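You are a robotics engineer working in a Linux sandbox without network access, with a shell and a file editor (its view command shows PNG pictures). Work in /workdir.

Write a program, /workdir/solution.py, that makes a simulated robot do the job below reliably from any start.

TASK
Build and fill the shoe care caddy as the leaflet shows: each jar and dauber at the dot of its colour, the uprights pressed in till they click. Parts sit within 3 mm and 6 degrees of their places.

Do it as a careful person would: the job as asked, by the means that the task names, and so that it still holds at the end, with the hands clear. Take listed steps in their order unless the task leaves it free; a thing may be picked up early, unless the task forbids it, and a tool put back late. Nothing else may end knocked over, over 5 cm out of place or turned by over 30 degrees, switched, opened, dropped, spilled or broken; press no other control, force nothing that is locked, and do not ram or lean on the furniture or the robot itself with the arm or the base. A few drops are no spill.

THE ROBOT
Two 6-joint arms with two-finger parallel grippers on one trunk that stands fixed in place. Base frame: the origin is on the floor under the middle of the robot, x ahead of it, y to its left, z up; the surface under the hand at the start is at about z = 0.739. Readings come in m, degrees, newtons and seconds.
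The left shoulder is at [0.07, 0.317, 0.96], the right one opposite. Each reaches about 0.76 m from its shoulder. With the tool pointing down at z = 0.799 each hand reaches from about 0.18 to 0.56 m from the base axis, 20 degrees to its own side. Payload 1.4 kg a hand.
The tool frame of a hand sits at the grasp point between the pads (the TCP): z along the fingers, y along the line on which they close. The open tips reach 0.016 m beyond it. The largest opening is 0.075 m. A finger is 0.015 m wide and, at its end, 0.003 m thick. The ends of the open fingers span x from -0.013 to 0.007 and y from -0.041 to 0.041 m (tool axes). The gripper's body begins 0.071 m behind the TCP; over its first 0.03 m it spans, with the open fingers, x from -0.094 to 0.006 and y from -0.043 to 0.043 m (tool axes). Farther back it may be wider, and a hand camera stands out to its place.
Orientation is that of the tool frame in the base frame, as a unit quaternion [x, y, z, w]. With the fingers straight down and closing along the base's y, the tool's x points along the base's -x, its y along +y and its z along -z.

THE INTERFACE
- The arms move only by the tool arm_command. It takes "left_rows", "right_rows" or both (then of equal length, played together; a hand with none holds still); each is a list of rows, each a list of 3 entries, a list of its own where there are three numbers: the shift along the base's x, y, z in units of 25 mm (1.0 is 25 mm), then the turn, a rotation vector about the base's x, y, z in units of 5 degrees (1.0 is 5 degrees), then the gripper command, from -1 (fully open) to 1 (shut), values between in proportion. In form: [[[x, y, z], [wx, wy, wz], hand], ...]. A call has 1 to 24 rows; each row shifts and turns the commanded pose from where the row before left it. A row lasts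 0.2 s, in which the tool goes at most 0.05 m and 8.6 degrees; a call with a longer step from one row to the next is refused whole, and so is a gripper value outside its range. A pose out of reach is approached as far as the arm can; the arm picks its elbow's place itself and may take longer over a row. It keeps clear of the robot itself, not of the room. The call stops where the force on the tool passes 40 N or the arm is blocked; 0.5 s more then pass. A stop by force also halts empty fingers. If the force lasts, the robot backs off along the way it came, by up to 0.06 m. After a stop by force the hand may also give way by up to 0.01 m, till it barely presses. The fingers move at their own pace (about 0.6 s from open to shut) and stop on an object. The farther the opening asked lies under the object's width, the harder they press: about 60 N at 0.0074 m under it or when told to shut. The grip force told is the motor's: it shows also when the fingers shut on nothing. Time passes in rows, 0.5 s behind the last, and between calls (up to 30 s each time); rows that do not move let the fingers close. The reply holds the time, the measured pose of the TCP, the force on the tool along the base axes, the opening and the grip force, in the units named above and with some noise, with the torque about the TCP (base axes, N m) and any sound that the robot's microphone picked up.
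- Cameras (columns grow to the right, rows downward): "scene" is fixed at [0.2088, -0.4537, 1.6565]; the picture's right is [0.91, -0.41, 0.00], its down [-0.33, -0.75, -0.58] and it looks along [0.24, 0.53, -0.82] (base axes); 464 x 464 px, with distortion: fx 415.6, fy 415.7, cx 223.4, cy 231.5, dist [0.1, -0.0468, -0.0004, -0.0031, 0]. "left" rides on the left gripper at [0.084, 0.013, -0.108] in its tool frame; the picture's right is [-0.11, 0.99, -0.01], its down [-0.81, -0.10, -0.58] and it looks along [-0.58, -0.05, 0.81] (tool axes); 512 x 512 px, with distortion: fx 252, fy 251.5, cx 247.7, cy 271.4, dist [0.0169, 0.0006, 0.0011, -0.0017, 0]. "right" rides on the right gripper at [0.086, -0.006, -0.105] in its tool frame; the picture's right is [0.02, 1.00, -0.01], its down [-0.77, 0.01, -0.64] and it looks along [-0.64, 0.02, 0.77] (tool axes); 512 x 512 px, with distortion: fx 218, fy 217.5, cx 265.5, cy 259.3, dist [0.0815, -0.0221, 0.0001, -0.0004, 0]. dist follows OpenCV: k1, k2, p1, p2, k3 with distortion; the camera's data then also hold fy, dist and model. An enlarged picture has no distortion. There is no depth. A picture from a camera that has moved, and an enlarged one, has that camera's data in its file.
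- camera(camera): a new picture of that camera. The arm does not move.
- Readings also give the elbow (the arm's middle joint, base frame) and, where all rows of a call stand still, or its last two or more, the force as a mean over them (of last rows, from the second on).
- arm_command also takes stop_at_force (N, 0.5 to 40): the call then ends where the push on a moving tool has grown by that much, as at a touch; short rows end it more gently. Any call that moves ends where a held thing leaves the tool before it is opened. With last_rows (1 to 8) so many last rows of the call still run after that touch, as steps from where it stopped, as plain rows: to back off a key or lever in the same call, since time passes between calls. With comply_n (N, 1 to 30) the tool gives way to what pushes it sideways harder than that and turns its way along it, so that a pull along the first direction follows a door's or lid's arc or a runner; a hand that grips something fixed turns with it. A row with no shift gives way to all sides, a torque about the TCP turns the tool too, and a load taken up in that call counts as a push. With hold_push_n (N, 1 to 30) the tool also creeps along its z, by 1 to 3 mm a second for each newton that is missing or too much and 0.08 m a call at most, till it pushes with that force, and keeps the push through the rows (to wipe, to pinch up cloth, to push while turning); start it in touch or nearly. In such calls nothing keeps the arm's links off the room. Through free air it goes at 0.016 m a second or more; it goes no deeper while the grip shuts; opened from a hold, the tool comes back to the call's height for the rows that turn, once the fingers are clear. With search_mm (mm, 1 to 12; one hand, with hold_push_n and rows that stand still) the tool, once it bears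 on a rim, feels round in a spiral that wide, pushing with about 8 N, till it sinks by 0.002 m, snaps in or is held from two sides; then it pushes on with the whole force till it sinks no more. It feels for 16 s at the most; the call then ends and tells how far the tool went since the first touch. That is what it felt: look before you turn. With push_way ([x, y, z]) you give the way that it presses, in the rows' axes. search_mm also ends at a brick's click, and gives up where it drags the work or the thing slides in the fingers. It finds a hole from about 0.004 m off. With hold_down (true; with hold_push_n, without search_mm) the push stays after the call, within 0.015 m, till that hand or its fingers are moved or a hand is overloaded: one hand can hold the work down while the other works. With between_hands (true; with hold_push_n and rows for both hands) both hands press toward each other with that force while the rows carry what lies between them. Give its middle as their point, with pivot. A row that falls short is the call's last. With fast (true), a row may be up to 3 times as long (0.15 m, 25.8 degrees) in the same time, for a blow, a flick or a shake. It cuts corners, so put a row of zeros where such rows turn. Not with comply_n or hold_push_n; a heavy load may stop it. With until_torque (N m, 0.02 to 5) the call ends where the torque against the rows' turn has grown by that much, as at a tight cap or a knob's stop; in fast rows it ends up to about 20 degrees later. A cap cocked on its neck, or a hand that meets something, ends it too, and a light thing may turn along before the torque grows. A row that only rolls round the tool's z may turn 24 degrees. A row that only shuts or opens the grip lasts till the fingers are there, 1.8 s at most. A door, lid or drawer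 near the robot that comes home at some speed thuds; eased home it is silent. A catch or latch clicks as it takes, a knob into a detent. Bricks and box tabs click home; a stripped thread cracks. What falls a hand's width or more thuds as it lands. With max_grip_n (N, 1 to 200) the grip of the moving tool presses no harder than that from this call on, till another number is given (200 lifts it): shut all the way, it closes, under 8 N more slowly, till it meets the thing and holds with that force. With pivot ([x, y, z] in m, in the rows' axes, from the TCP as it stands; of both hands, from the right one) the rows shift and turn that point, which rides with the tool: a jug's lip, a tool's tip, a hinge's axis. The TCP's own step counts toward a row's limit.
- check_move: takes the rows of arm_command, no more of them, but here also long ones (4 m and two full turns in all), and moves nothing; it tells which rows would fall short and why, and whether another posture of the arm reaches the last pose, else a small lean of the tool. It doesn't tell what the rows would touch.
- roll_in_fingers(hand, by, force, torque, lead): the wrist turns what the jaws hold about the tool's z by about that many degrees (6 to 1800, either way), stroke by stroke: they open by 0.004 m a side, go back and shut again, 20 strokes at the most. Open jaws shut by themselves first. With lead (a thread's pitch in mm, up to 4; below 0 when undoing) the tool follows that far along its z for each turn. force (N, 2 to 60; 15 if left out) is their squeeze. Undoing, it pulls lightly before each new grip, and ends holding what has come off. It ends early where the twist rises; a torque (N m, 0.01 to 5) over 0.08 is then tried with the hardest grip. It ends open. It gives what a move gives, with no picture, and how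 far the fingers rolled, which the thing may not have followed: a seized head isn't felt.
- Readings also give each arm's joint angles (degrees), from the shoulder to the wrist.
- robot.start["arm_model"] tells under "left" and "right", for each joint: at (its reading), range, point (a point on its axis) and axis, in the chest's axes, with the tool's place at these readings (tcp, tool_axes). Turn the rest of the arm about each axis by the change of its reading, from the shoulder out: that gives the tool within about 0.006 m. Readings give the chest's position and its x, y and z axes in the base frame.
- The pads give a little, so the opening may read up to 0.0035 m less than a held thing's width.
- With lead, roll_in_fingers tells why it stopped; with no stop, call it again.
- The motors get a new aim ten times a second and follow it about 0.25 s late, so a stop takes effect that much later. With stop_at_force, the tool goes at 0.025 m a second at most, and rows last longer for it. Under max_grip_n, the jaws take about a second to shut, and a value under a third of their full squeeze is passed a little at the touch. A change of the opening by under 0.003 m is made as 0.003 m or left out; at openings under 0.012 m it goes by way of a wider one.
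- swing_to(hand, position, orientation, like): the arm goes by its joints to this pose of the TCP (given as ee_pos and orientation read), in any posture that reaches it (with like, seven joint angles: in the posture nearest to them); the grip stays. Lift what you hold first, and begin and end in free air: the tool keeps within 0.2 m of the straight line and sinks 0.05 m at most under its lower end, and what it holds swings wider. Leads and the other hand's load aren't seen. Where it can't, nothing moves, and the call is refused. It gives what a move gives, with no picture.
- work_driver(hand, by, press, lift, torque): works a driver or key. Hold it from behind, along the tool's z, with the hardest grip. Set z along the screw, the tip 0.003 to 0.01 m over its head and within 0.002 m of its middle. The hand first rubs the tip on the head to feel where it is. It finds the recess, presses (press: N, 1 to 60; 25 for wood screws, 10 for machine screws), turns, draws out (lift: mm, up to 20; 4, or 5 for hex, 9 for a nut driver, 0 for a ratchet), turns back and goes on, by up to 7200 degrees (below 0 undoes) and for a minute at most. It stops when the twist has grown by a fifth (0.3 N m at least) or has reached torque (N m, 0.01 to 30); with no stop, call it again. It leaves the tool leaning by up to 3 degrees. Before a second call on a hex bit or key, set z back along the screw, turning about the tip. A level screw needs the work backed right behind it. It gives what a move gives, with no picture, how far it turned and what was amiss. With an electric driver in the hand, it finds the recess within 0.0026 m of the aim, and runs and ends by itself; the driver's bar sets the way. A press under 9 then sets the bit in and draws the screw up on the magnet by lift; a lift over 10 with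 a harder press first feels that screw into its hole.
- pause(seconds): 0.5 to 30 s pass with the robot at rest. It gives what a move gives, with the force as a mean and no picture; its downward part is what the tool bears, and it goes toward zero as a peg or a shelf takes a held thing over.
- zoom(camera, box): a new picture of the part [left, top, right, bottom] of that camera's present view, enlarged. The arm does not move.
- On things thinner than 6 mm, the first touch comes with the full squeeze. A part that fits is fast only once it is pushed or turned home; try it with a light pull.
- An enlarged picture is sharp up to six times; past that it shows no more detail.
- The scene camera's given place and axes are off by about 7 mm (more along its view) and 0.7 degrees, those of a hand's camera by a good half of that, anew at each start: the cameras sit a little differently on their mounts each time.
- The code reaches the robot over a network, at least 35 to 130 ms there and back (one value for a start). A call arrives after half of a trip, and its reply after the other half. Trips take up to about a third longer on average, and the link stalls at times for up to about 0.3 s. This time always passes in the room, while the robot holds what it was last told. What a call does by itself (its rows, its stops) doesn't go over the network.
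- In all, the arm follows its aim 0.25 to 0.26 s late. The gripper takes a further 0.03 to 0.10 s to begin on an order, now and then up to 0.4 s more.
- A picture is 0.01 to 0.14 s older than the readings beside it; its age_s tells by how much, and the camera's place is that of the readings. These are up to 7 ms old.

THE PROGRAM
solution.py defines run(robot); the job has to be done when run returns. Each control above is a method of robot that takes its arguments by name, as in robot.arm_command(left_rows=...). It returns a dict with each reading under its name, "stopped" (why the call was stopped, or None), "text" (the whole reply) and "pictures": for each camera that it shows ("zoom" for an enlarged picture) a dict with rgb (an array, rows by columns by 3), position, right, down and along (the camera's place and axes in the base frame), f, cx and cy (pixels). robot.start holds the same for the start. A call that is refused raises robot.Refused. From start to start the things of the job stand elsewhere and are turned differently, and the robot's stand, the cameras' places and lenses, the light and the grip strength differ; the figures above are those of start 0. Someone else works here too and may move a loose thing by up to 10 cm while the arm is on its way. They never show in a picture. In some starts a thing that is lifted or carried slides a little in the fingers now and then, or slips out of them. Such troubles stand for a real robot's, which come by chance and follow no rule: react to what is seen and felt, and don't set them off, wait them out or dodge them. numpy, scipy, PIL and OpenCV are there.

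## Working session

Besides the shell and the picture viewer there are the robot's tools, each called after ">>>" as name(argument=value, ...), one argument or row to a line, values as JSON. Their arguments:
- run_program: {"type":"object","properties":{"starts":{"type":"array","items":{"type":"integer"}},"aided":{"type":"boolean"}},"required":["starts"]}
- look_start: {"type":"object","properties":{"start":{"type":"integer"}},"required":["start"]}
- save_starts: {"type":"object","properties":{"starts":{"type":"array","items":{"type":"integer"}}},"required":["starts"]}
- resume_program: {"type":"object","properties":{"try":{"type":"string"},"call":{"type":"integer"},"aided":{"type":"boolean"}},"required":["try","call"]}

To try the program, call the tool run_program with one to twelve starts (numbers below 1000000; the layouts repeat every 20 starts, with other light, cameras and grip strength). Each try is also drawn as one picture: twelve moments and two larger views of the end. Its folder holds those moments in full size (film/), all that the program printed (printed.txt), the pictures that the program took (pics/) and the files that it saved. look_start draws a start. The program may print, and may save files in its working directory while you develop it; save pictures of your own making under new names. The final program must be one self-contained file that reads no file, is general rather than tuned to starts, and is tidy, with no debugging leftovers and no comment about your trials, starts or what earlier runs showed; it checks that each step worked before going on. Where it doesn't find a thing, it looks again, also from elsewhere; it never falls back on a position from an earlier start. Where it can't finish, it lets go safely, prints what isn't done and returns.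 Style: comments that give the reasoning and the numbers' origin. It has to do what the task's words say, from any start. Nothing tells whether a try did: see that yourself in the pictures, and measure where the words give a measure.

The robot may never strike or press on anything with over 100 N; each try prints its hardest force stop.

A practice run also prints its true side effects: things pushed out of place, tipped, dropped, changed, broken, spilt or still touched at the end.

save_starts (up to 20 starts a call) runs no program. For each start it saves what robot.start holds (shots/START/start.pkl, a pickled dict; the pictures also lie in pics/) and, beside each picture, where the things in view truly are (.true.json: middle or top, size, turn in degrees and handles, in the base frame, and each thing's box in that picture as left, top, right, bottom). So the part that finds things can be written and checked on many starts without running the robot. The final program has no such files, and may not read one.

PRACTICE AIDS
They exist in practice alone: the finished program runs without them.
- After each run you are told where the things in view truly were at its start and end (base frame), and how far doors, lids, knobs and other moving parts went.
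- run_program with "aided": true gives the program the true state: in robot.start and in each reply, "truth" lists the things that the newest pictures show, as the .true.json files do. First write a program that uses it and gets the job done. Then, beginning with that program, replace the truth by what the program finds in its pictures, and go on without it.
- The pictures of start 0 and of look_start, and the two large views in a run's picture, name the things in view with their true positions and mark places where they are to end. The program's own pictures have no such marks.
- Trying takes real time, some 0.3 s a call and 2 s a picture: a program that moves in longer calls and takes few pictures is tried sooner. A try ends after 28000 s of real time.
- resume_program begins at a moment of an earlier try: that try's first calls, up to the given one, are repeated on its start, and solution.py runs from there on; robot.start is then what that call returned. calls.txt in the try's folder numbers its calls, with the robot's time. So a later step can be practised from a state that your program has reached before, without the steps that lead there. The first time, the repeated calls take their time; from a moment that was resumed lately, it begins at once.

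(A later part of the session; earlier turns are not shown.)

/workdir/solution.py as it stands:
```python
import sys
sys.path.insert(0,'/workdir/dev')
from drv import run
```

```bash
cd /workdir && cat tools/build.py; grep -n "print(" src/*.py | cut -c1-90; for n in 100 105 110 115 120; do echo $n $(cat src/*.py | awk -v n=$n 'length>n' | wc -l); done
```

```text
"""build.py [dev_script]: joins src/*.py into lib.py (for offline use) and solution.py"""
import glob, sys
text='\n\n'.join(open(f).read() for f in sorted(glob.glob('/workdir/src/*.py')))
open('/workdir/dev/lib.py','w').write(text)
if len(sys.argv)>1:
    if sys.argv[1]!='-': open('/workdir/solution.py','w').write(f"import sys\nsys.path.insert(0,'/workdir/dev')\nfrom {sys.argv[1]} import run\n")
else: open('/workdir/solution.py','w').write(text)
src/60_find.py:369:    print("CLOSE", part.name, round(edges, 2), (difference(start, pose)
src/65_plan.py:191:    print("HANDOVER", *[round(each[0], 1) for each in options[1:]], giv
src/65_plan.py:334:    print("BOX", len(poses), round(present_cost, 1), np.sort(costs)[:2]
src/70_handle.py:17:    print("LAST LOOK", round(edges, 2), (difference(part.pose, pose) /
src/70_handle.py:36:    print("GRASP", round(arm.width * 1000, 1), round(grip["width"] * 1
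src/75_seat.py:81:        print("SLOT", np.round(matches, 2))
src/75_seat.py:295:    print("SEATED", round(edges, 2), (twist(inverse(seat_of(room, part)
src/80_job.py:66:    print("PLAN", round(cost, 1), leg.arm.name, leg.end is not None)
src/80_job.py:115:                print("An upright was pressed home three times, but it m
src/80_job.py:149:            print(f"Trouble: {trouble}.")
src/80_job.py:164:            print(f"Trouble: {trouble}.")
src/80_job.py:172:    print(f"Not done: {', '.join(missing)}." if missing else "The caddy 
100 180
105 81
110 35
115 10
120 3
```

>>> run_program(
  starts=[83,84,86,87,88,89,90,91,93,94],
  aided=true,
)

```text
start 83: the program ran to its end; ended at 1882 s after 1305 calls; force stops 0; side effects: none; picture: runs/044_start83/film.png
truly, at the start (base frame, m): caddy box middle [0.417, -0.036, 0.755], turned -97.0 degrees; long divider middle [0.507, -0.284, 0.756], turned -93.0 degrees; short divider middle [0.431, -0.274, 0.756], turned 177.0 degrees; short divider middle [0.469, -0.276, 0.756], turned 177.0 degrees; shine brush middle [0.53, -0.473, 0.759], turned -5.0 degrees; handle bar middle [0.659, -0.019, 0.745], turned 126.0 degrees; black cream jar middle [0.382, 0.341, 0.759], turned 37.0 degrees; black cream dauber middle [0.419, 0.237, 0.789], turned 57.0 degrees; brown cream jar middle [0.561, 0.359, 0.759], turned 168.0 degrees; brown cream dauber middle [0.374, 0.208, 0.789], turned -3.0 degrees; red cream jar middle [0.801, 0.28, 0.759], turned 137.0 degrees; red cream dauber middle [0.464, 0.265, 0.789], turned 14.0 degrees; peg middle [0.628, -0.297, 0.749], turned -90.0 degrees; peg middle [0.628, -0.348, 0.749], turned -90.0 degrees; upright middle [0.489, 0.207, 0.814], turned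 32.0 degrees; upright middle [0.416, 0.161, 0.814], turned 32.0 degrees
truly, at the end (base frame, m): caddy box middle [0.417, -0.036, 0.755], turned -97.0 degrees; long divider middle [0.409, -0.035, 0.758], turned -97.0 degrees; short divider middle [0.386, 0.001, 0.758], turned -98.0 degrees; short divider middle [0.378, -0.063, 0.758], turned -98.0 degrees; shine brush middle [0.443, -0.039, 0.767], turned 83.0 degrees; handle bar middle [0.409, -0.035, 0.863], turned 83.0 degrees; black cream jar middle [0.387, 0.035, 0.767], turned -30.0 degrees; black cream dauber middle [0.49, 0.02, 0.792], turned -25.0 degrees; brown cream jar middle [0.378, -0.03, 0.767], turned 26.0 degrees; brown cream dauber middle [0.482, -0.044, 0.792], turned 105.0 degrees; red cream jar middle [0.37, -0.094, 0.767], turned 71.0 degrees; red cream dauber middle [0.473, -0.108, 0.792], turned 37.0 degrees; peg middle [0.418, 0.082, 0.875], turned -100.0 degrees; peg middle [0.388, -0.149, 0.875], turned -97.0 degrees; upright middle [0.424, 0.081, 0.817], turned 83.0 degrees; upright middle [0.394, -0.15, 0.817], turned -97.0 degrees

start 84: the program ran to its end; ended at 1874 s after 1333 calls; force stops 0; side effects: none; picture: runs/044_start84/film.png
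truly, at the start (base frame, m): caddy box middle [0.462, -0.029, 0.754], turned 89.0 degrees; long divider middle [0.469, -0.313, 0.755], turned -90.0 degrees; short divider middle [0.384, -0.313, 0.755], turned -180.0 degrees; short divider middle [0.426, -0.313, 0.755], turned 179.0 degrees; shine brush middle [0.525, -0.475, 0.759], turned 171.0 degrees; handle bar middle [0.699, 0.125, 0.744], turned 88.0 degrees; black cream jar middle [0.413, 0.395, 0.759], turned 107.0 degrees; black cream dauber middle [0.486, 0.175, 0.793], turned -103.0 degrees; brown cream jar middle [0.628, 0.36, 0.759], turned 34.0 degrees; brown cream dauber middle [0.493, 0.292, 0.793], turned 17.0 degrees; red cream jar middle [0.724, 0.326, 0.759], turned -93.0 degrees; red cream dauber middle [0.49, 0.233, 0.793], turned -170.0 degrees; peg middle [0.641, -0.196, 0.747], turned -91.0 degrees; peg middle [0.64, -0.246, 0.747], turned -91.0 degrees; upright middle [0.562, 0.277, 0.82], turned 86.0 degrees; upright middle [0.556, 0.181, 0.82], turned 86.0 degrees
truly, at the end (base frame, m): caddy box middle [0.402, -0.028, 0.754], turned 25.0 degrees; long divider middle [0.405, -0.036, 0.758], turned 25.0 degrees; short divider middle [0.386, -0.079, 0.758], turned 25.0 degrees; short divider middle [0.451, -0.049, 0.758], turned 25.0 degrees; shine brush middle [0.39, -0.005, 0.768], turned -155.0 degrees; handle bar middle [0.406, -0.035, 0.875], turned 25.0 degrees; black cream jar middle [0.356, -0.098, 0.768], turned -3.0 degrees; black cream dauber middle [0.306, 0.007, 0.796], turned -124.0 degrees; brown cream jar middle [0.421, -0.067, 0.768], turned 14.0 degrees; brown cream dauber middle [0.371, 0.038, 0.796], turned -34.0 degrees; red cream jar middle [0.485, -0.037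, 0.768], turned -114.0 degrees; red cream dauber middle [0.436, 0.069, 0.796], turned -116.0 degrees; peg middle [0.291, -0.096, 0.888], turned 25.0 degrees; peg middle [0.524, 0.014, 0.888], turned 23.0 degrees; upright middle [0.522, 0.019, 0.824], turned 25.0 degrees; upright middle [0.288, -0.09, 0.824], turned 25.0 degrees

start 86: the program ran to its end; ended at 1781 s after 1235 calls; force stops 0; side effects: none; picture: runs/044_start86/film.png
truly, at the start (base frame, m): caddy box middle [0.396, -0.03, 0.754], turned 5.0 degrees; long divider middle [0.449, -0.309, 0.755], turned -89.0 degrees; short divider middle [0.364, -0.311, 0.755], turned -179.0 degrees; short divider middle [0.407, -0.31, 0.755], turned -179.0 degrees; shine brush middle [0.291, -0.418, 0.759], turned -175.0 degrees; handle bar middle [0.655, 0.125, 0.743], turned -107.0 degrees; black cream jar middle [0.551, 0.402, 0.759], turned -56.0 degrees; black cream dauber middle [0.44, 0.218, 0.792], turned -101.0 degrees; brown cream jar middle [0.42, 0.404, 0.759], turned 45.0 degrees; brown cream dauber middle [0.477, 0.33, 0.792], turned 144.0 degrees; red cream jar middle [0.664, 0.343, 0.759], turned -175.0 degrees; red cream dauber middle [0.458, 0.274, 0.792], turned 125.0 degrees; peg middle [0.528, -0.249, 0.747], turned -87.0 degrees; peg middle [0.53, -0.295, 0.747], turned -87.0 degrees; upright middle [0.539, 0.298, 0.82], turned 72.0 degrees; upright middle [0.509, 0.206, 0.82], turned 72.0 degrees
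truly, at the end (base frame, m): caddy box middle [0.396, -0.03, 0.754], turned 5.0 degrees; long divider middle [0.396, -0.038, 0.758], turned 5.0 degrees; short divider middle [0.363, -0.072, 0.758], turned 5.0 degrees; short divider middle [0.435, -0.066, 0.758], turned 5.0 degrees; shine brush middle [0.393, -0.003, 0.767], turned -175.0 degrees; handle bar middle [0.397, -0.038, 0.875], turned 5.0 degrees; black cream jar middle [0.326, -0.08, 0.767], turned -173.0 degrees; black cream dauber middle [0.317, 0.037, 0.796], turned 68.0 degrees; brown cream jar middle [0.399, -0.075, 0.767], turned -85.0 degrees; brown cream dauber middle [0.39, 0.043, 0.796], turned 88.0 degrees; red cream jar middle [0.471, -0.068, 0.767], turned 160.0 degrees; red cream dauber middle [0.463, 0.049, 0.796], turned 10.0 degrees; peg middle [0.527, -0.035, 0.889], turned 3.0 degrees; peg middle [0.268, -0.056, 0.889], turned 5.0 degrees; upright middle [0.267, -0.049, 0.824], turned 5.0 degrees; upright middle [0.526, -0.028, 0.824], turned 5.0 degrees

start 87: the program ran to its end; ended at 1761 s after 1159 calls; force stops 0; side effects: none; picture: runs/044_start87/film.png
truly, at the start (base frame, m): caddy box middle [0.403, -0.056, 0.757], turned -7.0 degrees; long divider middle [0.407, -0.361, 0.759], turned -107.0 degrees; short divider middle [0.329, -0.337, 0.759], turned 163.0 degrees; short divider middle [0.368, -0.349, 0.759], turned 163.0 degrees; shine brush middle [0.529, -0.457, 0.762], turned 156.0 degrees; handle bar middle [0.611, -0.111, 0.747], turned -111.0 degrees; black cream jar middle [0.437, 0.28, 0.762], turned 165.0 degrees; black cream dauber middle [0.463, 0.159, 0.794], turned -153.0 degrees; brown cream jar middle [0.665, 0.134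, 0.762], turned 85.0 degrees; brown cream dauber middle [0.456, 0.103, 0.794], turned -146.0 degrees; red cream jar middle [0.622, 0.262, 0.762], turned 153.0 degrees; red cream dauber middle [0.47, 0.214, 0.794], turned 78.0 degrees; peg middle [0.651, -0.323, 0.751], turned -119.0 degrees; peg middle [0.625, -0.371, 0.751], turned -117.0 degrees; upright middle [0.535, 0.196, 0.82], turned 83.0 degrees; upright middle [0.523, 0.105, 0.82], turned 86.0 degrees
truly, at the end (base frame, m): caddy box middle [0.337, 0.042, 0.757], turned -87.0 degrees; long divider middle [0.329, 0.041, 0.762], turned -87.0 degrees; short divider middle [0.298, 0.074, 0.762], turned -87.0 degrees; short divider middle [0.301, 0.005, 0.762], turned -86.0 degrees; shine brush middle [0.363, 0.043, 0.77], turned -87.0 degrees; handle bar middle [0.33, 0.041, 0.872], turned -87.0 degrees; black cream jar middle [0.291, 0.109, 0.77], turned 49.0 degrees; black cream dauber middle [0.402, 0.115, 0.797], turned -59.0 degrees; brown cream jar middle [0.296, 0.039, 0.77], turned -46.0 degrees; brown cream dauber middle [0.406, 0.045, 0.797], turned -172.0 degrees; red cream jar middle [0.3, -0.03, 0.77], turned 135.0 degrees; red cream dauber middle [0.411, -0.023, 0.797], turned -158.0 degrees; peg middle [0.314, 0.163, 0.885], turned -86.0 degrees; peg middle [0.332, -0.081, 0.885], turned -87.0 degrees; upright middle [0.337, -0.082, 0.824], turned 94.0 degrees; upright middle [0.322, 0.164, 0.824], turned 93.0 degrees

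start 88: the program ran to its end; ended at 1573 s after 1109 calls; force stops 0; side effects: none; picture: runs/044_start88/film.png
truly, at the start (base frame, m): caddy box middle [0.484, 0.103, 0.751], turned -89.0 degrees; long divider middle [0.519, -0.183, 0.752], turned -63.0 degrees; short divider middle [0.447, -0.219, 0.752], turned -153.0 degrees; short divider middle [0.483, -0.201, 0.752], turned -153.0 degrees; shine brush middle [0.617, -0.339, 0.756], turned 4.0 degrees; handle bar middle [0.631, 0.229, 0.741], turned -99.0 degrees; black cream jar middle [0.571, 0.481, 0.756], turned -18.0 degrees; black cream dauber middle [0.31, 0.265, 0.787], turned 59.0 degrees; brown cream jar middle [0.334, 0.491, 0.756], turned 153.0 degrees; brown cream dauber middle [0.295, 0.318, 0.787], turned -42.0 degrees; red cream jar middle [0.454, 0.402, 0.756], turned -43.0 degrees; red cream dauber middle [0.28, 0.371, 0.787], turned 17.0 degrees; peg middle [0.667, -0.111, 0.745], turned -69.0 degrees; peg middle [0.687, -0.161, 0.745], turned -69.0 degrees; upright middle [0.345, 0.379, 0.813], turned 106.0 degrees; upright middle [0.37, 0.292, 0.813], turned 106.0 degrees
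truly, at the end (base frame, m): caddy box middle [0.343, 0.064, 0.751], turned 27.0 degrees; long divider middle [0.346, 0.057, 0.755], turned 27.0 degrees; short divider middle [0.389, 0.046, 0.755], turned 27.0 degrees; short divider middle [0.329, 0.015, 0.755], turned 27.0 degrees; shine brush middle [0.332, 0.087, 0.764], turned 27.0 degrees; handle bar middle [0.347, 0.057, 0.864], turned -153.0 degrees; black cream jar middle [0.301, -0.004, 0.764], turned -66.0 degrees; black cream dauber middle [0.252, 0.095, 0.79], turned -153.0 degrees; brown cream jar middle [0.361, 0.027, 0.764], turned 44.0 degrees; brown cream dauber middle [0.313, 0.125, 0.79], turned 89.0 degrees; red cream jar middle [0.422, 0.057, 0.764], turned -77.0 degrees; red cream dauber middle [0.373, 0.155, 0.79], turned -46.0 degrees; peg middle [0.241, -0.003, 0.877], turned 26.0 degrees; peg middle [0.458, 0.105, 0.877], turned 21.0 degrees; upright middle [0.455, 0.111, 0.816], turned 27.0 degrees; upright middle [0.238, 0.003, 0.816], turned 26.0 degrees

start 89: the program ran to its end; ended at 1763 s after 1245 calls; force stops 0; side effects: none; picture: runs/044_start89/film.png
truly, at the start (base frame, m): caddy box middle [0.448, -0.066, 0.753], turned 64.0 degrees; long divider middle [0.391, -0.319, 0.749], turned -80.0 degrees; short divider middle [0.291, -0.336, 0.754], turned -170.0 degrees; short divider middle [0.331, -0.329, 0.754], turned -170.0 degrees; shine brush middle [0.409, -0.479, 0.757], turned 0.0 degrees; handle bar middle [0.638, -0.042, 0.742], turned -112.0 degrees; black cream jar middle [0.732, 0.191, 0.757], turned -19.0 degrees; black cream dauber middle [0.467, 0.155, 0.789], turned 165.0 degrees; brown cream jar middle [0.546, 0.349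, 0.757], turned 71.0 degrees; brown cream dauber middle [0.497, 0.203, 0.789], turned -105.0 degrees; red cream jar middle [0.368, 0.306, 0.757], turned 70.0 degrees; red cream dauber middle [0.527, 0.25, 0.789], turned 151.0 degrees; peg middle [0.539, -0.35, 0.747], turned -137.0 degrees; peg middle [0.502, -0.386, 0.747], turned -137.0 degrees; upright middle [0.577, 0.206, 0.816], turned 58.0 degrees; upright middle [0.528, 0.129, 0.816], turned 58.0 degrees
truly, at the end (base frame, m): caddy box middle [0.36, -0.029, 0.753], turned 31.0 degrees; long divider middle [0.364, -0.036, 0.757], turned 31.0 degrees; short divider middle [0.408, -0.044, 0.757], turned 31.0 degrees; short divider middle [0.35, -0.079, 0.757], turned 31.0 degrees; shine brush middle [0.346, -0.006, 0.765], turned 31.0 degrees; handle bar middle [0.364, -0.035, 0.868], turned -149.0 degrees; black cream jar middle [0.322, -0.099, 0.765], turned -93.0 degrees; black cream dauber middle [0.265, -0.005, 0.792], turned -44.0 degrees; brown cream jar middle [0.381, -0.064, 0.765], turned -4.0 degrees; brown cream dauber middle [0.324, 0.03, 0.792], turned 121.0 degrees; red cream jar middle [0.44, -0.03, 0.765], turned 71.0 degrees; red cream dauber middle [0.384, 0.065, 0.792], turned 118.0 degrees; peg middle [0.473, 0.023, 0.881], turned 30.0 degrees; peg middle [0.262, -0.105, 0.881], turned 30.0 degrees; upright middle [0.258, -0.099, 0.819], turned 31.0 degrees; upright middle [0.47, 0.027, 0.819], turned 31.0 degrees

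start 90: the program ran to its end; ended at 1722 s after 1133 calls; force stops 0; side effects: none; picture: runs/044_start90/film.png
truly, at the start (base frame, m): caddy box middle [0.427, 0.061, 0.756], turned 86.0 degrees; long divider middle [0.416, -0.226, 0.757], turned -79.0 degrees; short divider middle [0.332, -0.242, 0.757], turned -169.0 degrees; short divider middle [0.374, -0.234, 0.757], turned -169.0 degrees; shine brush middle [0.414, -0.382, 0.76], turned -5.0 degrees; handle bar middle [0.606, 0.124, 0.745], turned -83.0 degrees; black cream jar middle [0.612, 0.366, 0.76], turned 39.0 degrees; black cream dauber middle [0.385, 0.376, 0.794], turned -18.0 degrees; brown cream jar middle [0.317, 0.336, 0.76], turned 179.0 degrees; brown cream dauber middle [0.378, 0.259, 0.794], turned 134.0 degrees; red cream jar middle [0.724, 0.429, 0.76], turned 39.0 degrees; red cream dauber middle [0.382, 0.318, 0.794], turned -47.0 degrees; peg middle [0.569, -0.167, 0.749], turned -113.0 degrees; peg middle [0.55, -0.213, 0.749], turned -113.0 degrees; upright middle [0.453, 0.361, 0.821], turned 87.0 degrees; upright middle [0.448, 0.266, 0.821], turned 87.0 degrees
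truly, at the end (base frame, m): caddy box middle [0.346, -0.007, 0.756], turned 34.0 degrees; long divider middle [0.351, -0.014, 0.76], turned -146.0 degrees; short divider middle [0.338, -0.06, 0.76], turned 34.0 degrees; short divider middle [0.397, -0.02, 0.76], turned 33.0 degrees; shine brush middle [0.332, 0.016, 0.769], turned 34.0 degrees; handle bar middle [0.351, -0.014, 0.876], turned 34.0 degrees; black cream jar middle [0.312, -0.082, 0.769], turned -46.0 degrees; black cream dauber middle [0.246, 0.013, 0.797], turned -90.0 degrees; brown cream jar middle [0.37, -0.044, 0.769], turned 63.0 degrees; brown cream dauber middle [0.306, 0.053, 0.797], turned -73.0 degrees; red cream jar middle [0.431, -0.003, 0.769], turned -62.0 degrees; red cream dauber middle [0.365, 0.092, 0.797], turned -89.0 degrees; peg middle [0.247, -0.091, 0.889], turned 35.0 degrees; peg middle [0.462, 0.05, 0.889], turned 33.0 degrees; upright middle [0.244, -0.085, 0.825], turned 34.0 degrees; upright middle [0.457, 0.057, 0.825], turned 34.0 degrees

start 91: the program ran to its end; ended at 1946 s after 1348 calls; force stops 0; side effects: none; picture: runs/044_start91/film.png
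truly, at the start (base frame, m): caddy box middle [0.415, 0.005, 0.755], turned -122.0 degrees; long divider middle [0.525, -0.353, 0.756], turned -113.0 degrees; short divider middle [0.456, -0.314, 0.756], turned 157.0 degrees; short divider middle [0.492, -0.33, 0.756], turned 157.0 degrees; shine brush middle [0.318, -0.387, 0.759], turned -77.0 degrees; handle bar middle [0.661, 0.064, 0.745], turned -97.0 degrees; black cream jar middle [0.419, 0.396, 0.759], turned -175.0 degrees; black cream dauber middle [0.499, 0.309, 0.79], turned -74.0 degrees; brown cream jar middle [0.705, 0.373, 0.759], turned 134.0 degrees; brown cream dauber middle [0.503, 0.2, 0.79], turned 165.0 degrees; red cream jar middle [0.712, 0.248, 0.759], turned -95.0 degrees; red cream dauber middle [0.501, 0.254, 0.79], turned -13.0 degrees; peg middle [0.619, -0.27, 0.749], turned -72.0 degrees; peg middle [0.635, -0.321, 0.749], turned -72.0 degrees; upright middle [0.563, 0.302, 0.816], turned -90.0 degrees; upright middle [0.567, 0.212, 0.816], turned 92.0 degrees
truly, at the end (base frame, m): caddy box middle [0.415, 0.004, 0.755], turned -123.0 degrees; long divider middle [0.408, 0.009, 0.759], turned -123.0 degrees; short divider middle [0.401, 0.053, 0.759], turned -122.0 degrees; short divider middle [0.365, -0.003, 0.759], turned -122.0 degrees; shine brush middle [0.437, -0.009, 0.767], turned 57.0 degrees; handle bar middle [0.408, 0.009, 0.867], turned -122.0 degrees; black cream jar middle [0.416, 0.082, 0.767], turned 122.0 degrees; black cream dauber middle [0.508, 0.025, 0.793], turned 30.0 degrees; brown cream jar middle [0.38, 0.027, 0.767], turned 147.0 degrees; brown cream dauber middle [0.471, -0.032, 0.793], turned 118.0 degrees; red cream jar middle [0.344,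 -0.031, 0.767], turned -172.0 degrees; red cream dauber middle [0.436, -0.088, 0.793], turned -31.0 degrees; peg middle [0.468, 0.113, 0.879], turned -122.0 degrees; peg middle [0.339, -0.089, 0.879], turned -124.0 degrees; upright middle [0.343, -0.093, 0.819], turned -122.0 degrees; upright middle [0.473, 0.11, 0.819], turned 58.0 degrees

start 93: the program ran to its end; ended at 1838 s after 1218 calls; force stops 0; side effects: none; picture: runs/044_start93/film.png
truly, at the start (base frame, m): caddy box middle [0.465, -0.01, 0.75], turned -142.0 degrees; long divider middle [0.541, -0.221, 0.751], turned -94.0 degrees; short divider middle [0.466, -0.216, 0.751], turned 176.0 degrees; short divider middle [0.504, -0.219, 0.751], turned 176.0 degrees; shine brush middle [0.389, -0.342, 0.754], turned -140.0 degrees; handle bar middle [0.685, 0.062, 0.741], turned 100.0 degrees; black cream jar middle [0.471, 0.414, 0.754], turned 107.0 degrees; black cream dauber middle [0.504, 0.19, 0.784], turned -98.0 degrees; brown cream jar middle [0.29, 0.316, 0.754], turned -19.0 degrees; brown cream dauber middle [0.485, 0.238, 0.784], turned -97.0 degrees; red cream jar middle [0.647, 0.252, 0.754], turned -79.0 degrees; red cream dauber middle [0.467, 0.286, 0.784], turned -133.0 degrees; peg middle [0.637, -0.226, 0.745], turned -130.0 degrees; peg middle [0.604, -0.264, 0.745], turned -130.0 degrees; upright middle [0.527, 0.299, 0.808], turned 111.0 degrees; upright middle [0.557, 0.22, 0.808], turned 111.0 degrees
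truly, at the end (base frame, m): caddy box middle [0.33, 0.023, 0.75], turned -76.0 degrees; long divider middle [0.322, 0.022, 0.754], turned 104.0 degrees; short divider middle [0.288, 0.046, 0.754], turned -76.0 degrees; short divider middle [0.303, -0.016, 0.754], turned -76.0 degrees; shine brush middle [0.352, 0.028, 0.762], turned -76.0 degrees; handle bar middle [0.323, 0.021, 0.856], turned 104.0 degrees; black cream jar middle [0.277, 0.075, 0.762], turned 62.0 degrees; black cream dauber middle [0.376, 0.1, 0.787], turned -112.0 degrees; brown cream jar middle [0.292, 0.014, 0.762], turned -110.0 degrees; brown cream dauber middle [0.391, 0.039, 0.787], turned -112.0 degrees; red cream jar middle [0.308, -0.048, 0.762], turned -158.0 degrees; red cream dauber middle [0.406, -0.022, 0.787], turned -164.0 degrees; peg middle [0.343, -0.089, 0.868], turned -76.0 degrees; peg middle [0.29, 0.131, 0.868], turned -78.0 degrees; upright middle [0.35, -0.088, 0.811], turned 104.0 degrees; upright middle [0.295, 0.131, 0.811], turned 103.0 degrees

start 94: the program ran to its end; ended at 1896 s after 1307 calls; force stops 0; side effects: none; picture: runs/044_start94/film.png
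truly, at the start (base frame, m): caddy box middle [0.513, -0.052, 0.753], turned -107.0 degrees; long divider middle [0.492, -0.324, 0.754], turned -93.0 degrees; short divider middle [0.413, -0.329, 0.754], turned 177.0 degrees; short divider middle [0.453, -0.331, 0.754], turned 177.0 degrees; shine brush middle [0.521, -0.492, 0.758], turned 1.0 degrees; handle bar middle [0.65, -0.058, 0.743], turned -99.0 degrees; black cream jar middle [0.416, 0.352, 0.758], turned -168.0 degrees; black cream dauber middle [0.421, 0.19, 0.789], turned -112.0 degrees; brown cream jar middle [0.698, 0.314, 0.758], turned -107.0 degrees; brown cream dauber middle [0.471, 0.286, 0.789], turned -28.0 degrees; red cream jar middle [0.549, 0.352, 0.758], turned 140.0 degrees; red cream dauber middle [0.446, 0.238, 0.789], turned -110.0 degrees; peg middle [0.606, -0.288, 0.748], turned -120.0 degrees; peg middle [0.579, -0.334, 0.748], turned -120.0 degrees; upright middle [0.523, 0.247, 0.814], turned 62.0 degrees; upright middle [0.482, 0.168, 0.814], turned 62.0 degrees
truly, at the end (base frame, m): caddy box middle [0.361, -0.024, 0.753], turned 32.0 degrees; long divider middle [0.365, -0.031, 0.757], turned 32.0 degrees; short divider middle [0.353, -0.073, 0.757], turned 33.0 degrees; short divider middle [0.408, -0.038, 0.757], turned 32.0 degrees; shine brush middle [0.349, -0.003, 0.765], turned 33.0 degrees; handle bar middle [0.365, -0.031, 0.865], turned -148.0 degrees; black cream jar middle [0.326, -0.095, 0.766], turned 165.0 degrees; black cream dauber middle [0.268, -0.003, 0.792], turned 41.0 degrees; brown cream jar middle [0.383, -0.058, 0.766], turned -136.0 degrees; brown cream dauber middle [0.325, 0.032, 0.792], turned -72.0 degrees; red cream jar middle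 [0.438, -0.024, 0.766], turned 155.0 degrees; red cream dauber middle [0.381, 0.068, 0.792], turned -136.0 degrees; peg middle [0.267, -0.1, 0.877], turned 32.0 degrees; peg middle [0.469, 0.028, 0.877], turned 32.0 degrees; upright middle [0.264, -0.095, 0.817], turned 32.0 degrees; upright middle [0.466, 0.033, 0.817], turned 32.0 degrees
```

```bash
cd /workdir && tools/L 044 2>&1 | head -400
```

```text
044_start83 ...............|381br R2.6 (SEATED 0.8 [-0.2 -1.8 0.6 0.6 -0.-0.1]) |497ja Linf .|620da L1.6 {brown dauber hangs up short of its seat.} |817da L4.3 |1078ba L4.6 |1216pe R2.8 (SEATED 0.73 [-0.8 -2.2 0.4 0.3 -0.-0.1]) {The caddy is built and filled.}
lo0.7 br2.3 ba0.4 sh0.9 up0.9 pe1.9 sh1.1 up1.5 pe1.9 ja2.2 da0.7 ja1.2 da0.5 ja1.6 da1.1
044_start84 .................|590ja L5.9 .|1065ba Linf .|1080ba Linf .|1095ba R4.2 {!! 1140 heard: pop, pop} |1236pe R2.6 (SEATED 0.96 [ 0.2 -0.2 -1.5 -0.9 -1.5 -0.]) {The caddy is built and filled.}
lo0.7 br1.6 ba1.0 sh0.4 up0.6 pe1.5 sh0.5 up1.0 pe2.7 ja1.1 da0.5 ja1.1 da0.4 ja1.2 da1.0
044_start86 ...............|389br R1.6 {!! 398 row 3 (right hand): the held thing left the tool; the com} {right arm was stopped: row 3 (right hand): the held thing left t} .|436br R4.5 .|498ja Linf .|521ja L4.1 |1002ba Linf .|1018ba L5.7 {!! 1087 heard: pop} |1151pe R2.0 (SEATED 0.69 [ 0.4 -1.1 1.1 -1.0.0.5]) {The caddy is built and filled.}
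lo1.0 br0.8 ba0.7 sh1.1 up1.0 pe1.6 sh1.0 up1.0 pe1.3 ja1.6 da0.5 ja1.3 da0.4 ja1.4 da1.0
044_start87 ................|529ja L2.0 {!! 546 row 7 (left hand): the held thing left the tool; the comm} {left arm was stopped: row 7 (left hand): the held thing left the} .|585ja L2.1 {!! 602 row 5 (left hand): the held thing left the tool; the comm} {left arm was stopped: row 5 (left hand): the held thing left the} .|958ba R3.7 {!! 1003 heard: pop} |1079pe R2.4 (SEATED 0.93 [ 0.7 0.4 -1.8 -0.5 -2.2 -0.]) {The caddy is built and filled.}
lo1.4 br0.9 ba1.3 sh1.4 up1.1 pe2.3 sh1.4 up1.8 pe3.7 ja0.8 da0.9 ja1.2 da0.7 ja1.7 da1.3
044_start88 ................|883ba L4.4 .|1031pe R3.3 {!! 1080 heard: pop} {The caddy is built and filled.}
lo0.7 br1.1 ba0.4 sh0.9 up1.5 pe1.7 sh1.2 up1.2 pe1.5!t34,y-6 ja0.7 da1.1 ja0.9 da1.0 ja1.1 da0.9
044_start89 .................|465br R1.7 (SEATED 0.77 [-0.2 1.5 0.7 0.5 0.1 0.1]) |511ja L5.4 .|987ba R4.4 {!! 1032 heard: pop, pop} {!! 1050 heard: pop} {!! 1070 heard: pop} |1149pe R2.1 {!! 1193 heard: pop} (SEATED 0.89 [ 1.1 -0.8 -1.6 -1.7 -2.2 -0.]) {The caddy is built and filled.}
lo0.3 br1.7 ba1.0 sh0.3 up0.8 pe0.9 sh1.0 up0.7 pe1.6 ja1.7 da0.9 ja1.3 da0.9 ja1.1 da1.3
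044_start90 .................|576ja L4.7 |908ba L5.4 .|1058pe R2.1 {The caddy is built and filled.}
lo0.3 br1.4 ba0.5 sh0.5 up1.0 pe1.9 sh0.9 up1.0 pe2.5 ja1.7 da0.6 ja0.9 da0.6 ja1.2 da1.0
044_start91 ...........(shdi0) (shdi48) (shdi56) (shdi0) (shdi50) (shdi59) ....|549da L1.3 {black dauber hangs up short of its seat.} |1109ba Linf .|1123ba R2.1 {!! 1162 heard: pop, pop} |1271pe R2.4 {The caddy is built and filled.}
lo0.8 br1.4 ba0.8 sh1.5 up1.4 pe1.7 sh1.2 up0.9 pe2.4 ja1.4 da1.7 ja1.1 da1.3 ja1.1 da1.6
044_start93 ................|526ja L2.7 {!! 542 row 6 (left hand): the held thing left the tool; the comm} {left arm was stopped: row 6 (left hand): the held thing left the} .|799up L0.9 {right arm was stopped: out of reach.} |964ba Linf .|1040pe R2.7 (SEATED 0.94 [ 0.7 -0.4 -1.5 -1.1 -2.3 -0.]) |1138pe R3.5 {The caddy is built and filled.}
lo1.2 br1.0 ba0.7 sh1.1 up0.4 pe1.6 sh1.0 up0.8 pe1.8 ja0.5 da0.7 ja0.8 da1.1 ja0.5 da1.5
044_start94 ................|460ja L2.3 {!! 477 row 3 (left hand): the held thing left the tool; the comm} {left arm was stopped: row 3 (left hand): the held thing left the} .|553ja L4.2 |596ja Linf .|1095ba R8.7 .|1228pe R2.6 {The caddy is built and filled.}
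lo0.5 br1.0 ba1.0 sh0.9 up1.0 pe0.9 sh0.9 up0.7 pe1.5 ja1.5 da1.2 ja0.9 da1.1 ja1.5 da1.1
```

```bash
cd /workdir && cat tools/build.py && wc -l src/*.py && cat tools/L && cat tools/score.py && ls
```

```text
"""build.py [dev_script]: joins src/*.py into lib.py (for offline use) and solution.py"""
import glob, sys
text='\n\n'.join(open(f).read() for f in sorted(glob.glob('/workdir/src/*.py')))
open('/workdir/dev/lib.py','w').write(text)
if len(sys.argv)>1:
    if sys.argv[1]!='-': open('/workdir/solution.py','w').write(f"import sys\nsys.path.insert(0,'/workdir/dev')\nfrom {sys.argv[1]} import run\n")
else: open('/workdir/solution.py','w').write(text)
    21 src/00_head.py
    88 src/10_geometry.py
   135 src/20_shapes.py
   195 src/25_kit.py
   235 src/30_vision.py
   334 src/40_arm.py
   231 src/50_room.py
   224 src/55_calibrate.py
   531 src/60_find.py
   343 src/65_plan.py
   133 src/70_handle.py
   336 src/75_seat.py
   172 src/80_job.py
  2978 total
#!/usr/bin/env python3
"""L run : outline of the logs of runs with this prefix;  L run a b : all lines of calls a..b"""
import sys,glob,re,os
for d in sorted(glob.glob('/workdir/runs/'+sys.argv[1]+'*')):
    L=open(d+'/log.txt').read().splitlines(); n=0; out=[]
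    if len(sys.argv)>2:
        for l in L:
            m=re.match(r'(?:  |CHECKPOINT |!! )(\d+)',l); n=int(m[1]) if m else n
            if int(sys.argv[2])<=n<=int(sys.argv[3]): print(re.sub(' +',' ',l))
        continue
    for l in L:
        w=l.split(); l=re.sub(' +',' ',l)
        if l.startswith(' ') or w[0] in('GRASP','BOX') or w[0]=='SLOT' and float(w[2].strip(']'))>float(w[1][1:])+.02 or l.endswith('heard: snap, snap') or l.endswith('heard: snap'): continue
        if w[0]=='CLOSE':
            e=float(re.search(r' ([\d.]+) \[',l)[1]); out.append('.' if e>.78 else '(%s%d)'%(''.join(x[:2] for x in l[6:].split(' 0')[0].split()),e*100))
        elif w[0]=='CHECKPOINT': out.append('|%s%s'%(w[1],w[-3][:2]))
        elif w[0]=='PLAN': out.append(w[2][0].upper()+w[1]+('' if w[3]=='False' else 'via'))
        elif w[0]=='LAST':
            if float(w[2])<.8: out.append('(%s)'%l)
        elif w[0]=='SEATED':
            v=[float(x) for x in re.search(r'\[(.*)\]',l)[1].split()]
            if float(w[1])<.7 or max(map(abs,v[:3]))>1.4: out.append('(%s)'%l)
        else: out.append('{%s}'%l.replace('Trouble: the ','').replace('stopped in ','')[:260 if 'CRASH' in l else 64])
    text=' '.join(out).replace('. ','.').replace('Trouble: there is no way to bring the','noway')
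    text=re.sub(r'\{\w+ arm was stopped: the held thing left the tool.?\}','{lost}',text)
    if not os.environ.get('ALL'): text=re.sub(r'\|\d+\w\w [LR][0-3]\.\d (?=\|)','',text)
    print(d[14:],text[:int(os.environ.get('N',800))])
    if os.path.exists(d+'/truth.pkl'): sys.stdout.flush(); os.system('python /workdir/tools/score.py %s | cut -d" " -f2-'%d[14:])
"""score.py run...: true end errors in the box frame (aided drv runs)"""
import pickle,sys,glob,numpy as np
def goals():
    G=[('long divider',0,-8,21.7),('brush',0,24.8,30.3),('bar',0,-8,130.5)]
    for s in(-1,1): G+=[('short divider',s*33.7,-37.2,21.7),('upright',s*121,-8,83.1),('peg',s*121,-14.65,144.3)]
    for x in(-67.45,0,67.45): G+=[('jar',x,-41.1,30.5),('dauber',x,67.9,57)]
    return G
def errors(things):
    b=[t for t in things if t['name']=='caddy box'][-1]; s=b['size'][0]/277.5*1000; a=np.radians(b['yaw']); out=[]
    P=np.array([t['centre'] for t in things])*1000-np.array(b['centre'])*1000+(0,0,18*s)
    P=P@np.array([[np.cos(a),-np.sin(a),0],[np.sin(a),np.cos(a),0],[0,0,1]])
    for n,*g in goals():
        c=[(np.linalg.norm(p-np.multiply(g,s)),*(p-np.multiply(g,s)),t['tilt'],0 if n in('jar','dauber') else (t['yaw']-b['yaw']+90)%180-90) for p,t in zip(P,things) if t['name'].endswith(n)]
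        out.append((n,*(min(c) if c else [np.nan]*6)))
    return out
def final(d):
    T=pickle.load(open(d+'/truth.pkl','rb')); return [t for n,L in T[-7:] for t in L]
if __name__=='__main__':
    for d in sorted(x for a in sys.argv[1:] for x in glob.glob('/workdir/runs/'+a+'*')):
        print(d[14:],*['%s%.1f'%(n[:2],e)+('!t%d,y%d'%(t,y) if max(t*(n!='peg'),abs(y))>3 else '') for n,e,_,_,_,t,y in errors(final(d)) if e<30])
dev
exp
pics
runs
shots
solution.py
src
src_033
start0
tmp
tools
```

```bash
cd /workdir && cat dev/t73.py; cat tmp/pegs.py; python tmp/pegs.py 044 2>&1 | head -40
```

```text
"""true offset of a part in the box frame over the calls"""
from vw import *
run,name=sys.argv[1:3]
T=pickle.load(open('/workdir/runs/'+run+'/truth.pkl','rb')); last=None
for n,L in T:
    b=[t for t in L if t['name']=='caddy box']; p=[t for t in L if name in t['name']]
    if b and p:
        r=inverse(tpose(b[0]))@tpose(p[0]); v=np.r_[r[:3,3]*1000,heading(r)/DEG]
        if length(v[:3])<150 and (last is None or abs(v-last)[:3].max()>.9): print(n,v.round(1),p[0]['tilt'],np.multiply(b[0]['centre'],1000)); last=v
import pickle,glob,numpy as np,sys
sys.path.insert(0,'/workdir/tools'); from score import final
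R=[]
for d in sorted(glob.glob('/workdir/runs/0[34]*')):
    try: F=final(d)
    except Exception: continue
    b=[t for t in F if t['name']=='caddy box']
    P={tuple(np.round(t['centre'][:2],1)):t for t in F if t['name']=='peg' and t['centre'][2]>.85}
    for t in P.values():
        s=b[-1]['size'][0]/.2775; r=np.radians(t['tilt']); h=(t['foot_top_z'][1]-t['foot_top_z'][0])*1000
        R.append((t['tilt'],(t['yaw']-b[-1]['yaw']+90)%180-90,round(np.degrees((h-16*s*(abs(np.cos(r))+abs(np.sin(r))))/(56.7*s)),1)))
R.sort(); print(*['t%d y%d s%.1f;'%r for r in R]); print(np.mean([r[2] for r in R if r[0]>8]))
t3 y-1 s1.8; t3 y0 s1.8; t3 y0 s1.8; t3 y0 s1.8; t3 y0 s2.1; t3 y0 s2.5; t3 y0 s2.5; t3 y0 s2.7; t3 y0 s2.7; t3 y0 s3.0; t4 y0 s2.6; t4 y1 s2.4; t5 y-1 s2.2; t5 y-1 s2.6; t5 y-1 s3.4; t6 y0 s3.0; t7 y1 s3.3; t8 y-1 s2.7; t8 y0 s2.5; t8 y0 s2.7; t8 y0 s3.9; t9 y-1 s3.7; t10 y-1 s3.8; t11 y-2 s3.1; t11 y-1 s3.4; t11 y-1 s3.8; t11 y-1 s3.8; t11 y-1 s3.8; t11 y0 s2.6; t11 y0 s3.4; t11 y1 s3.2; t11 y1 s3.3; t11 y1 s3.3; t11 y1 s3.6; t11 y1 s3.9; t12 y-2 s2.4; t12 y-2 s3.4; t12 y-2 s3.5; t12 y-1 s2.2; t12 y-1 s2.6; t12 y-1 s3.3; t12 y-1 s3.3; t12 y-1 s3.5; t12 y-1 s3.6; t12 y-1 s3.6; t12 y-1 s3.6; t12 y0 s2.9; t12 y0 s3.3; t12 y0 s3.3; t12 y0 s3.5; t12 y0 s3.5; t12 y1 s2.4; t12 y1 s2.9; t12 y1 s2.9; t12 y1 s3.2; t12 y1 s3.4; t12 y1 s3.6; t12 y1 s3.6; t12 y1 s3.6; t12 y1 s3.6; t12 y1 s3.6; t12 y2 s3.5; t12 y3 s3.5; t13 y-3 s3.7; t14 y-3 s3.0; t16 y2 s2.9; t17 y-4 s2.6; t18 y-2 s3.2; t19 y-3 s3.1; t21 y-3 s3.0; t25 y-1 s2.6; t27 y-2 s3.6; t28 y-2 s2.4; t28 y-2 s3.6; t33 y-3 s4.2; t34 y-6 s3.0; t34 y-6 s3.0; t34 y-6 s3.7; t34 y-4 s3.0; t34 y-4 s3.8; t34 y-3 s3.0; t34 y-3 s3.9; t34 y-1 s3.3; t34 y2 s3.0; t34 y3 s4.3; t34 y5 s3.1; t43 y3 s3.4; t44 y-6 s3.2; t101 y-17 s3.7;
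3.313235294117647
```

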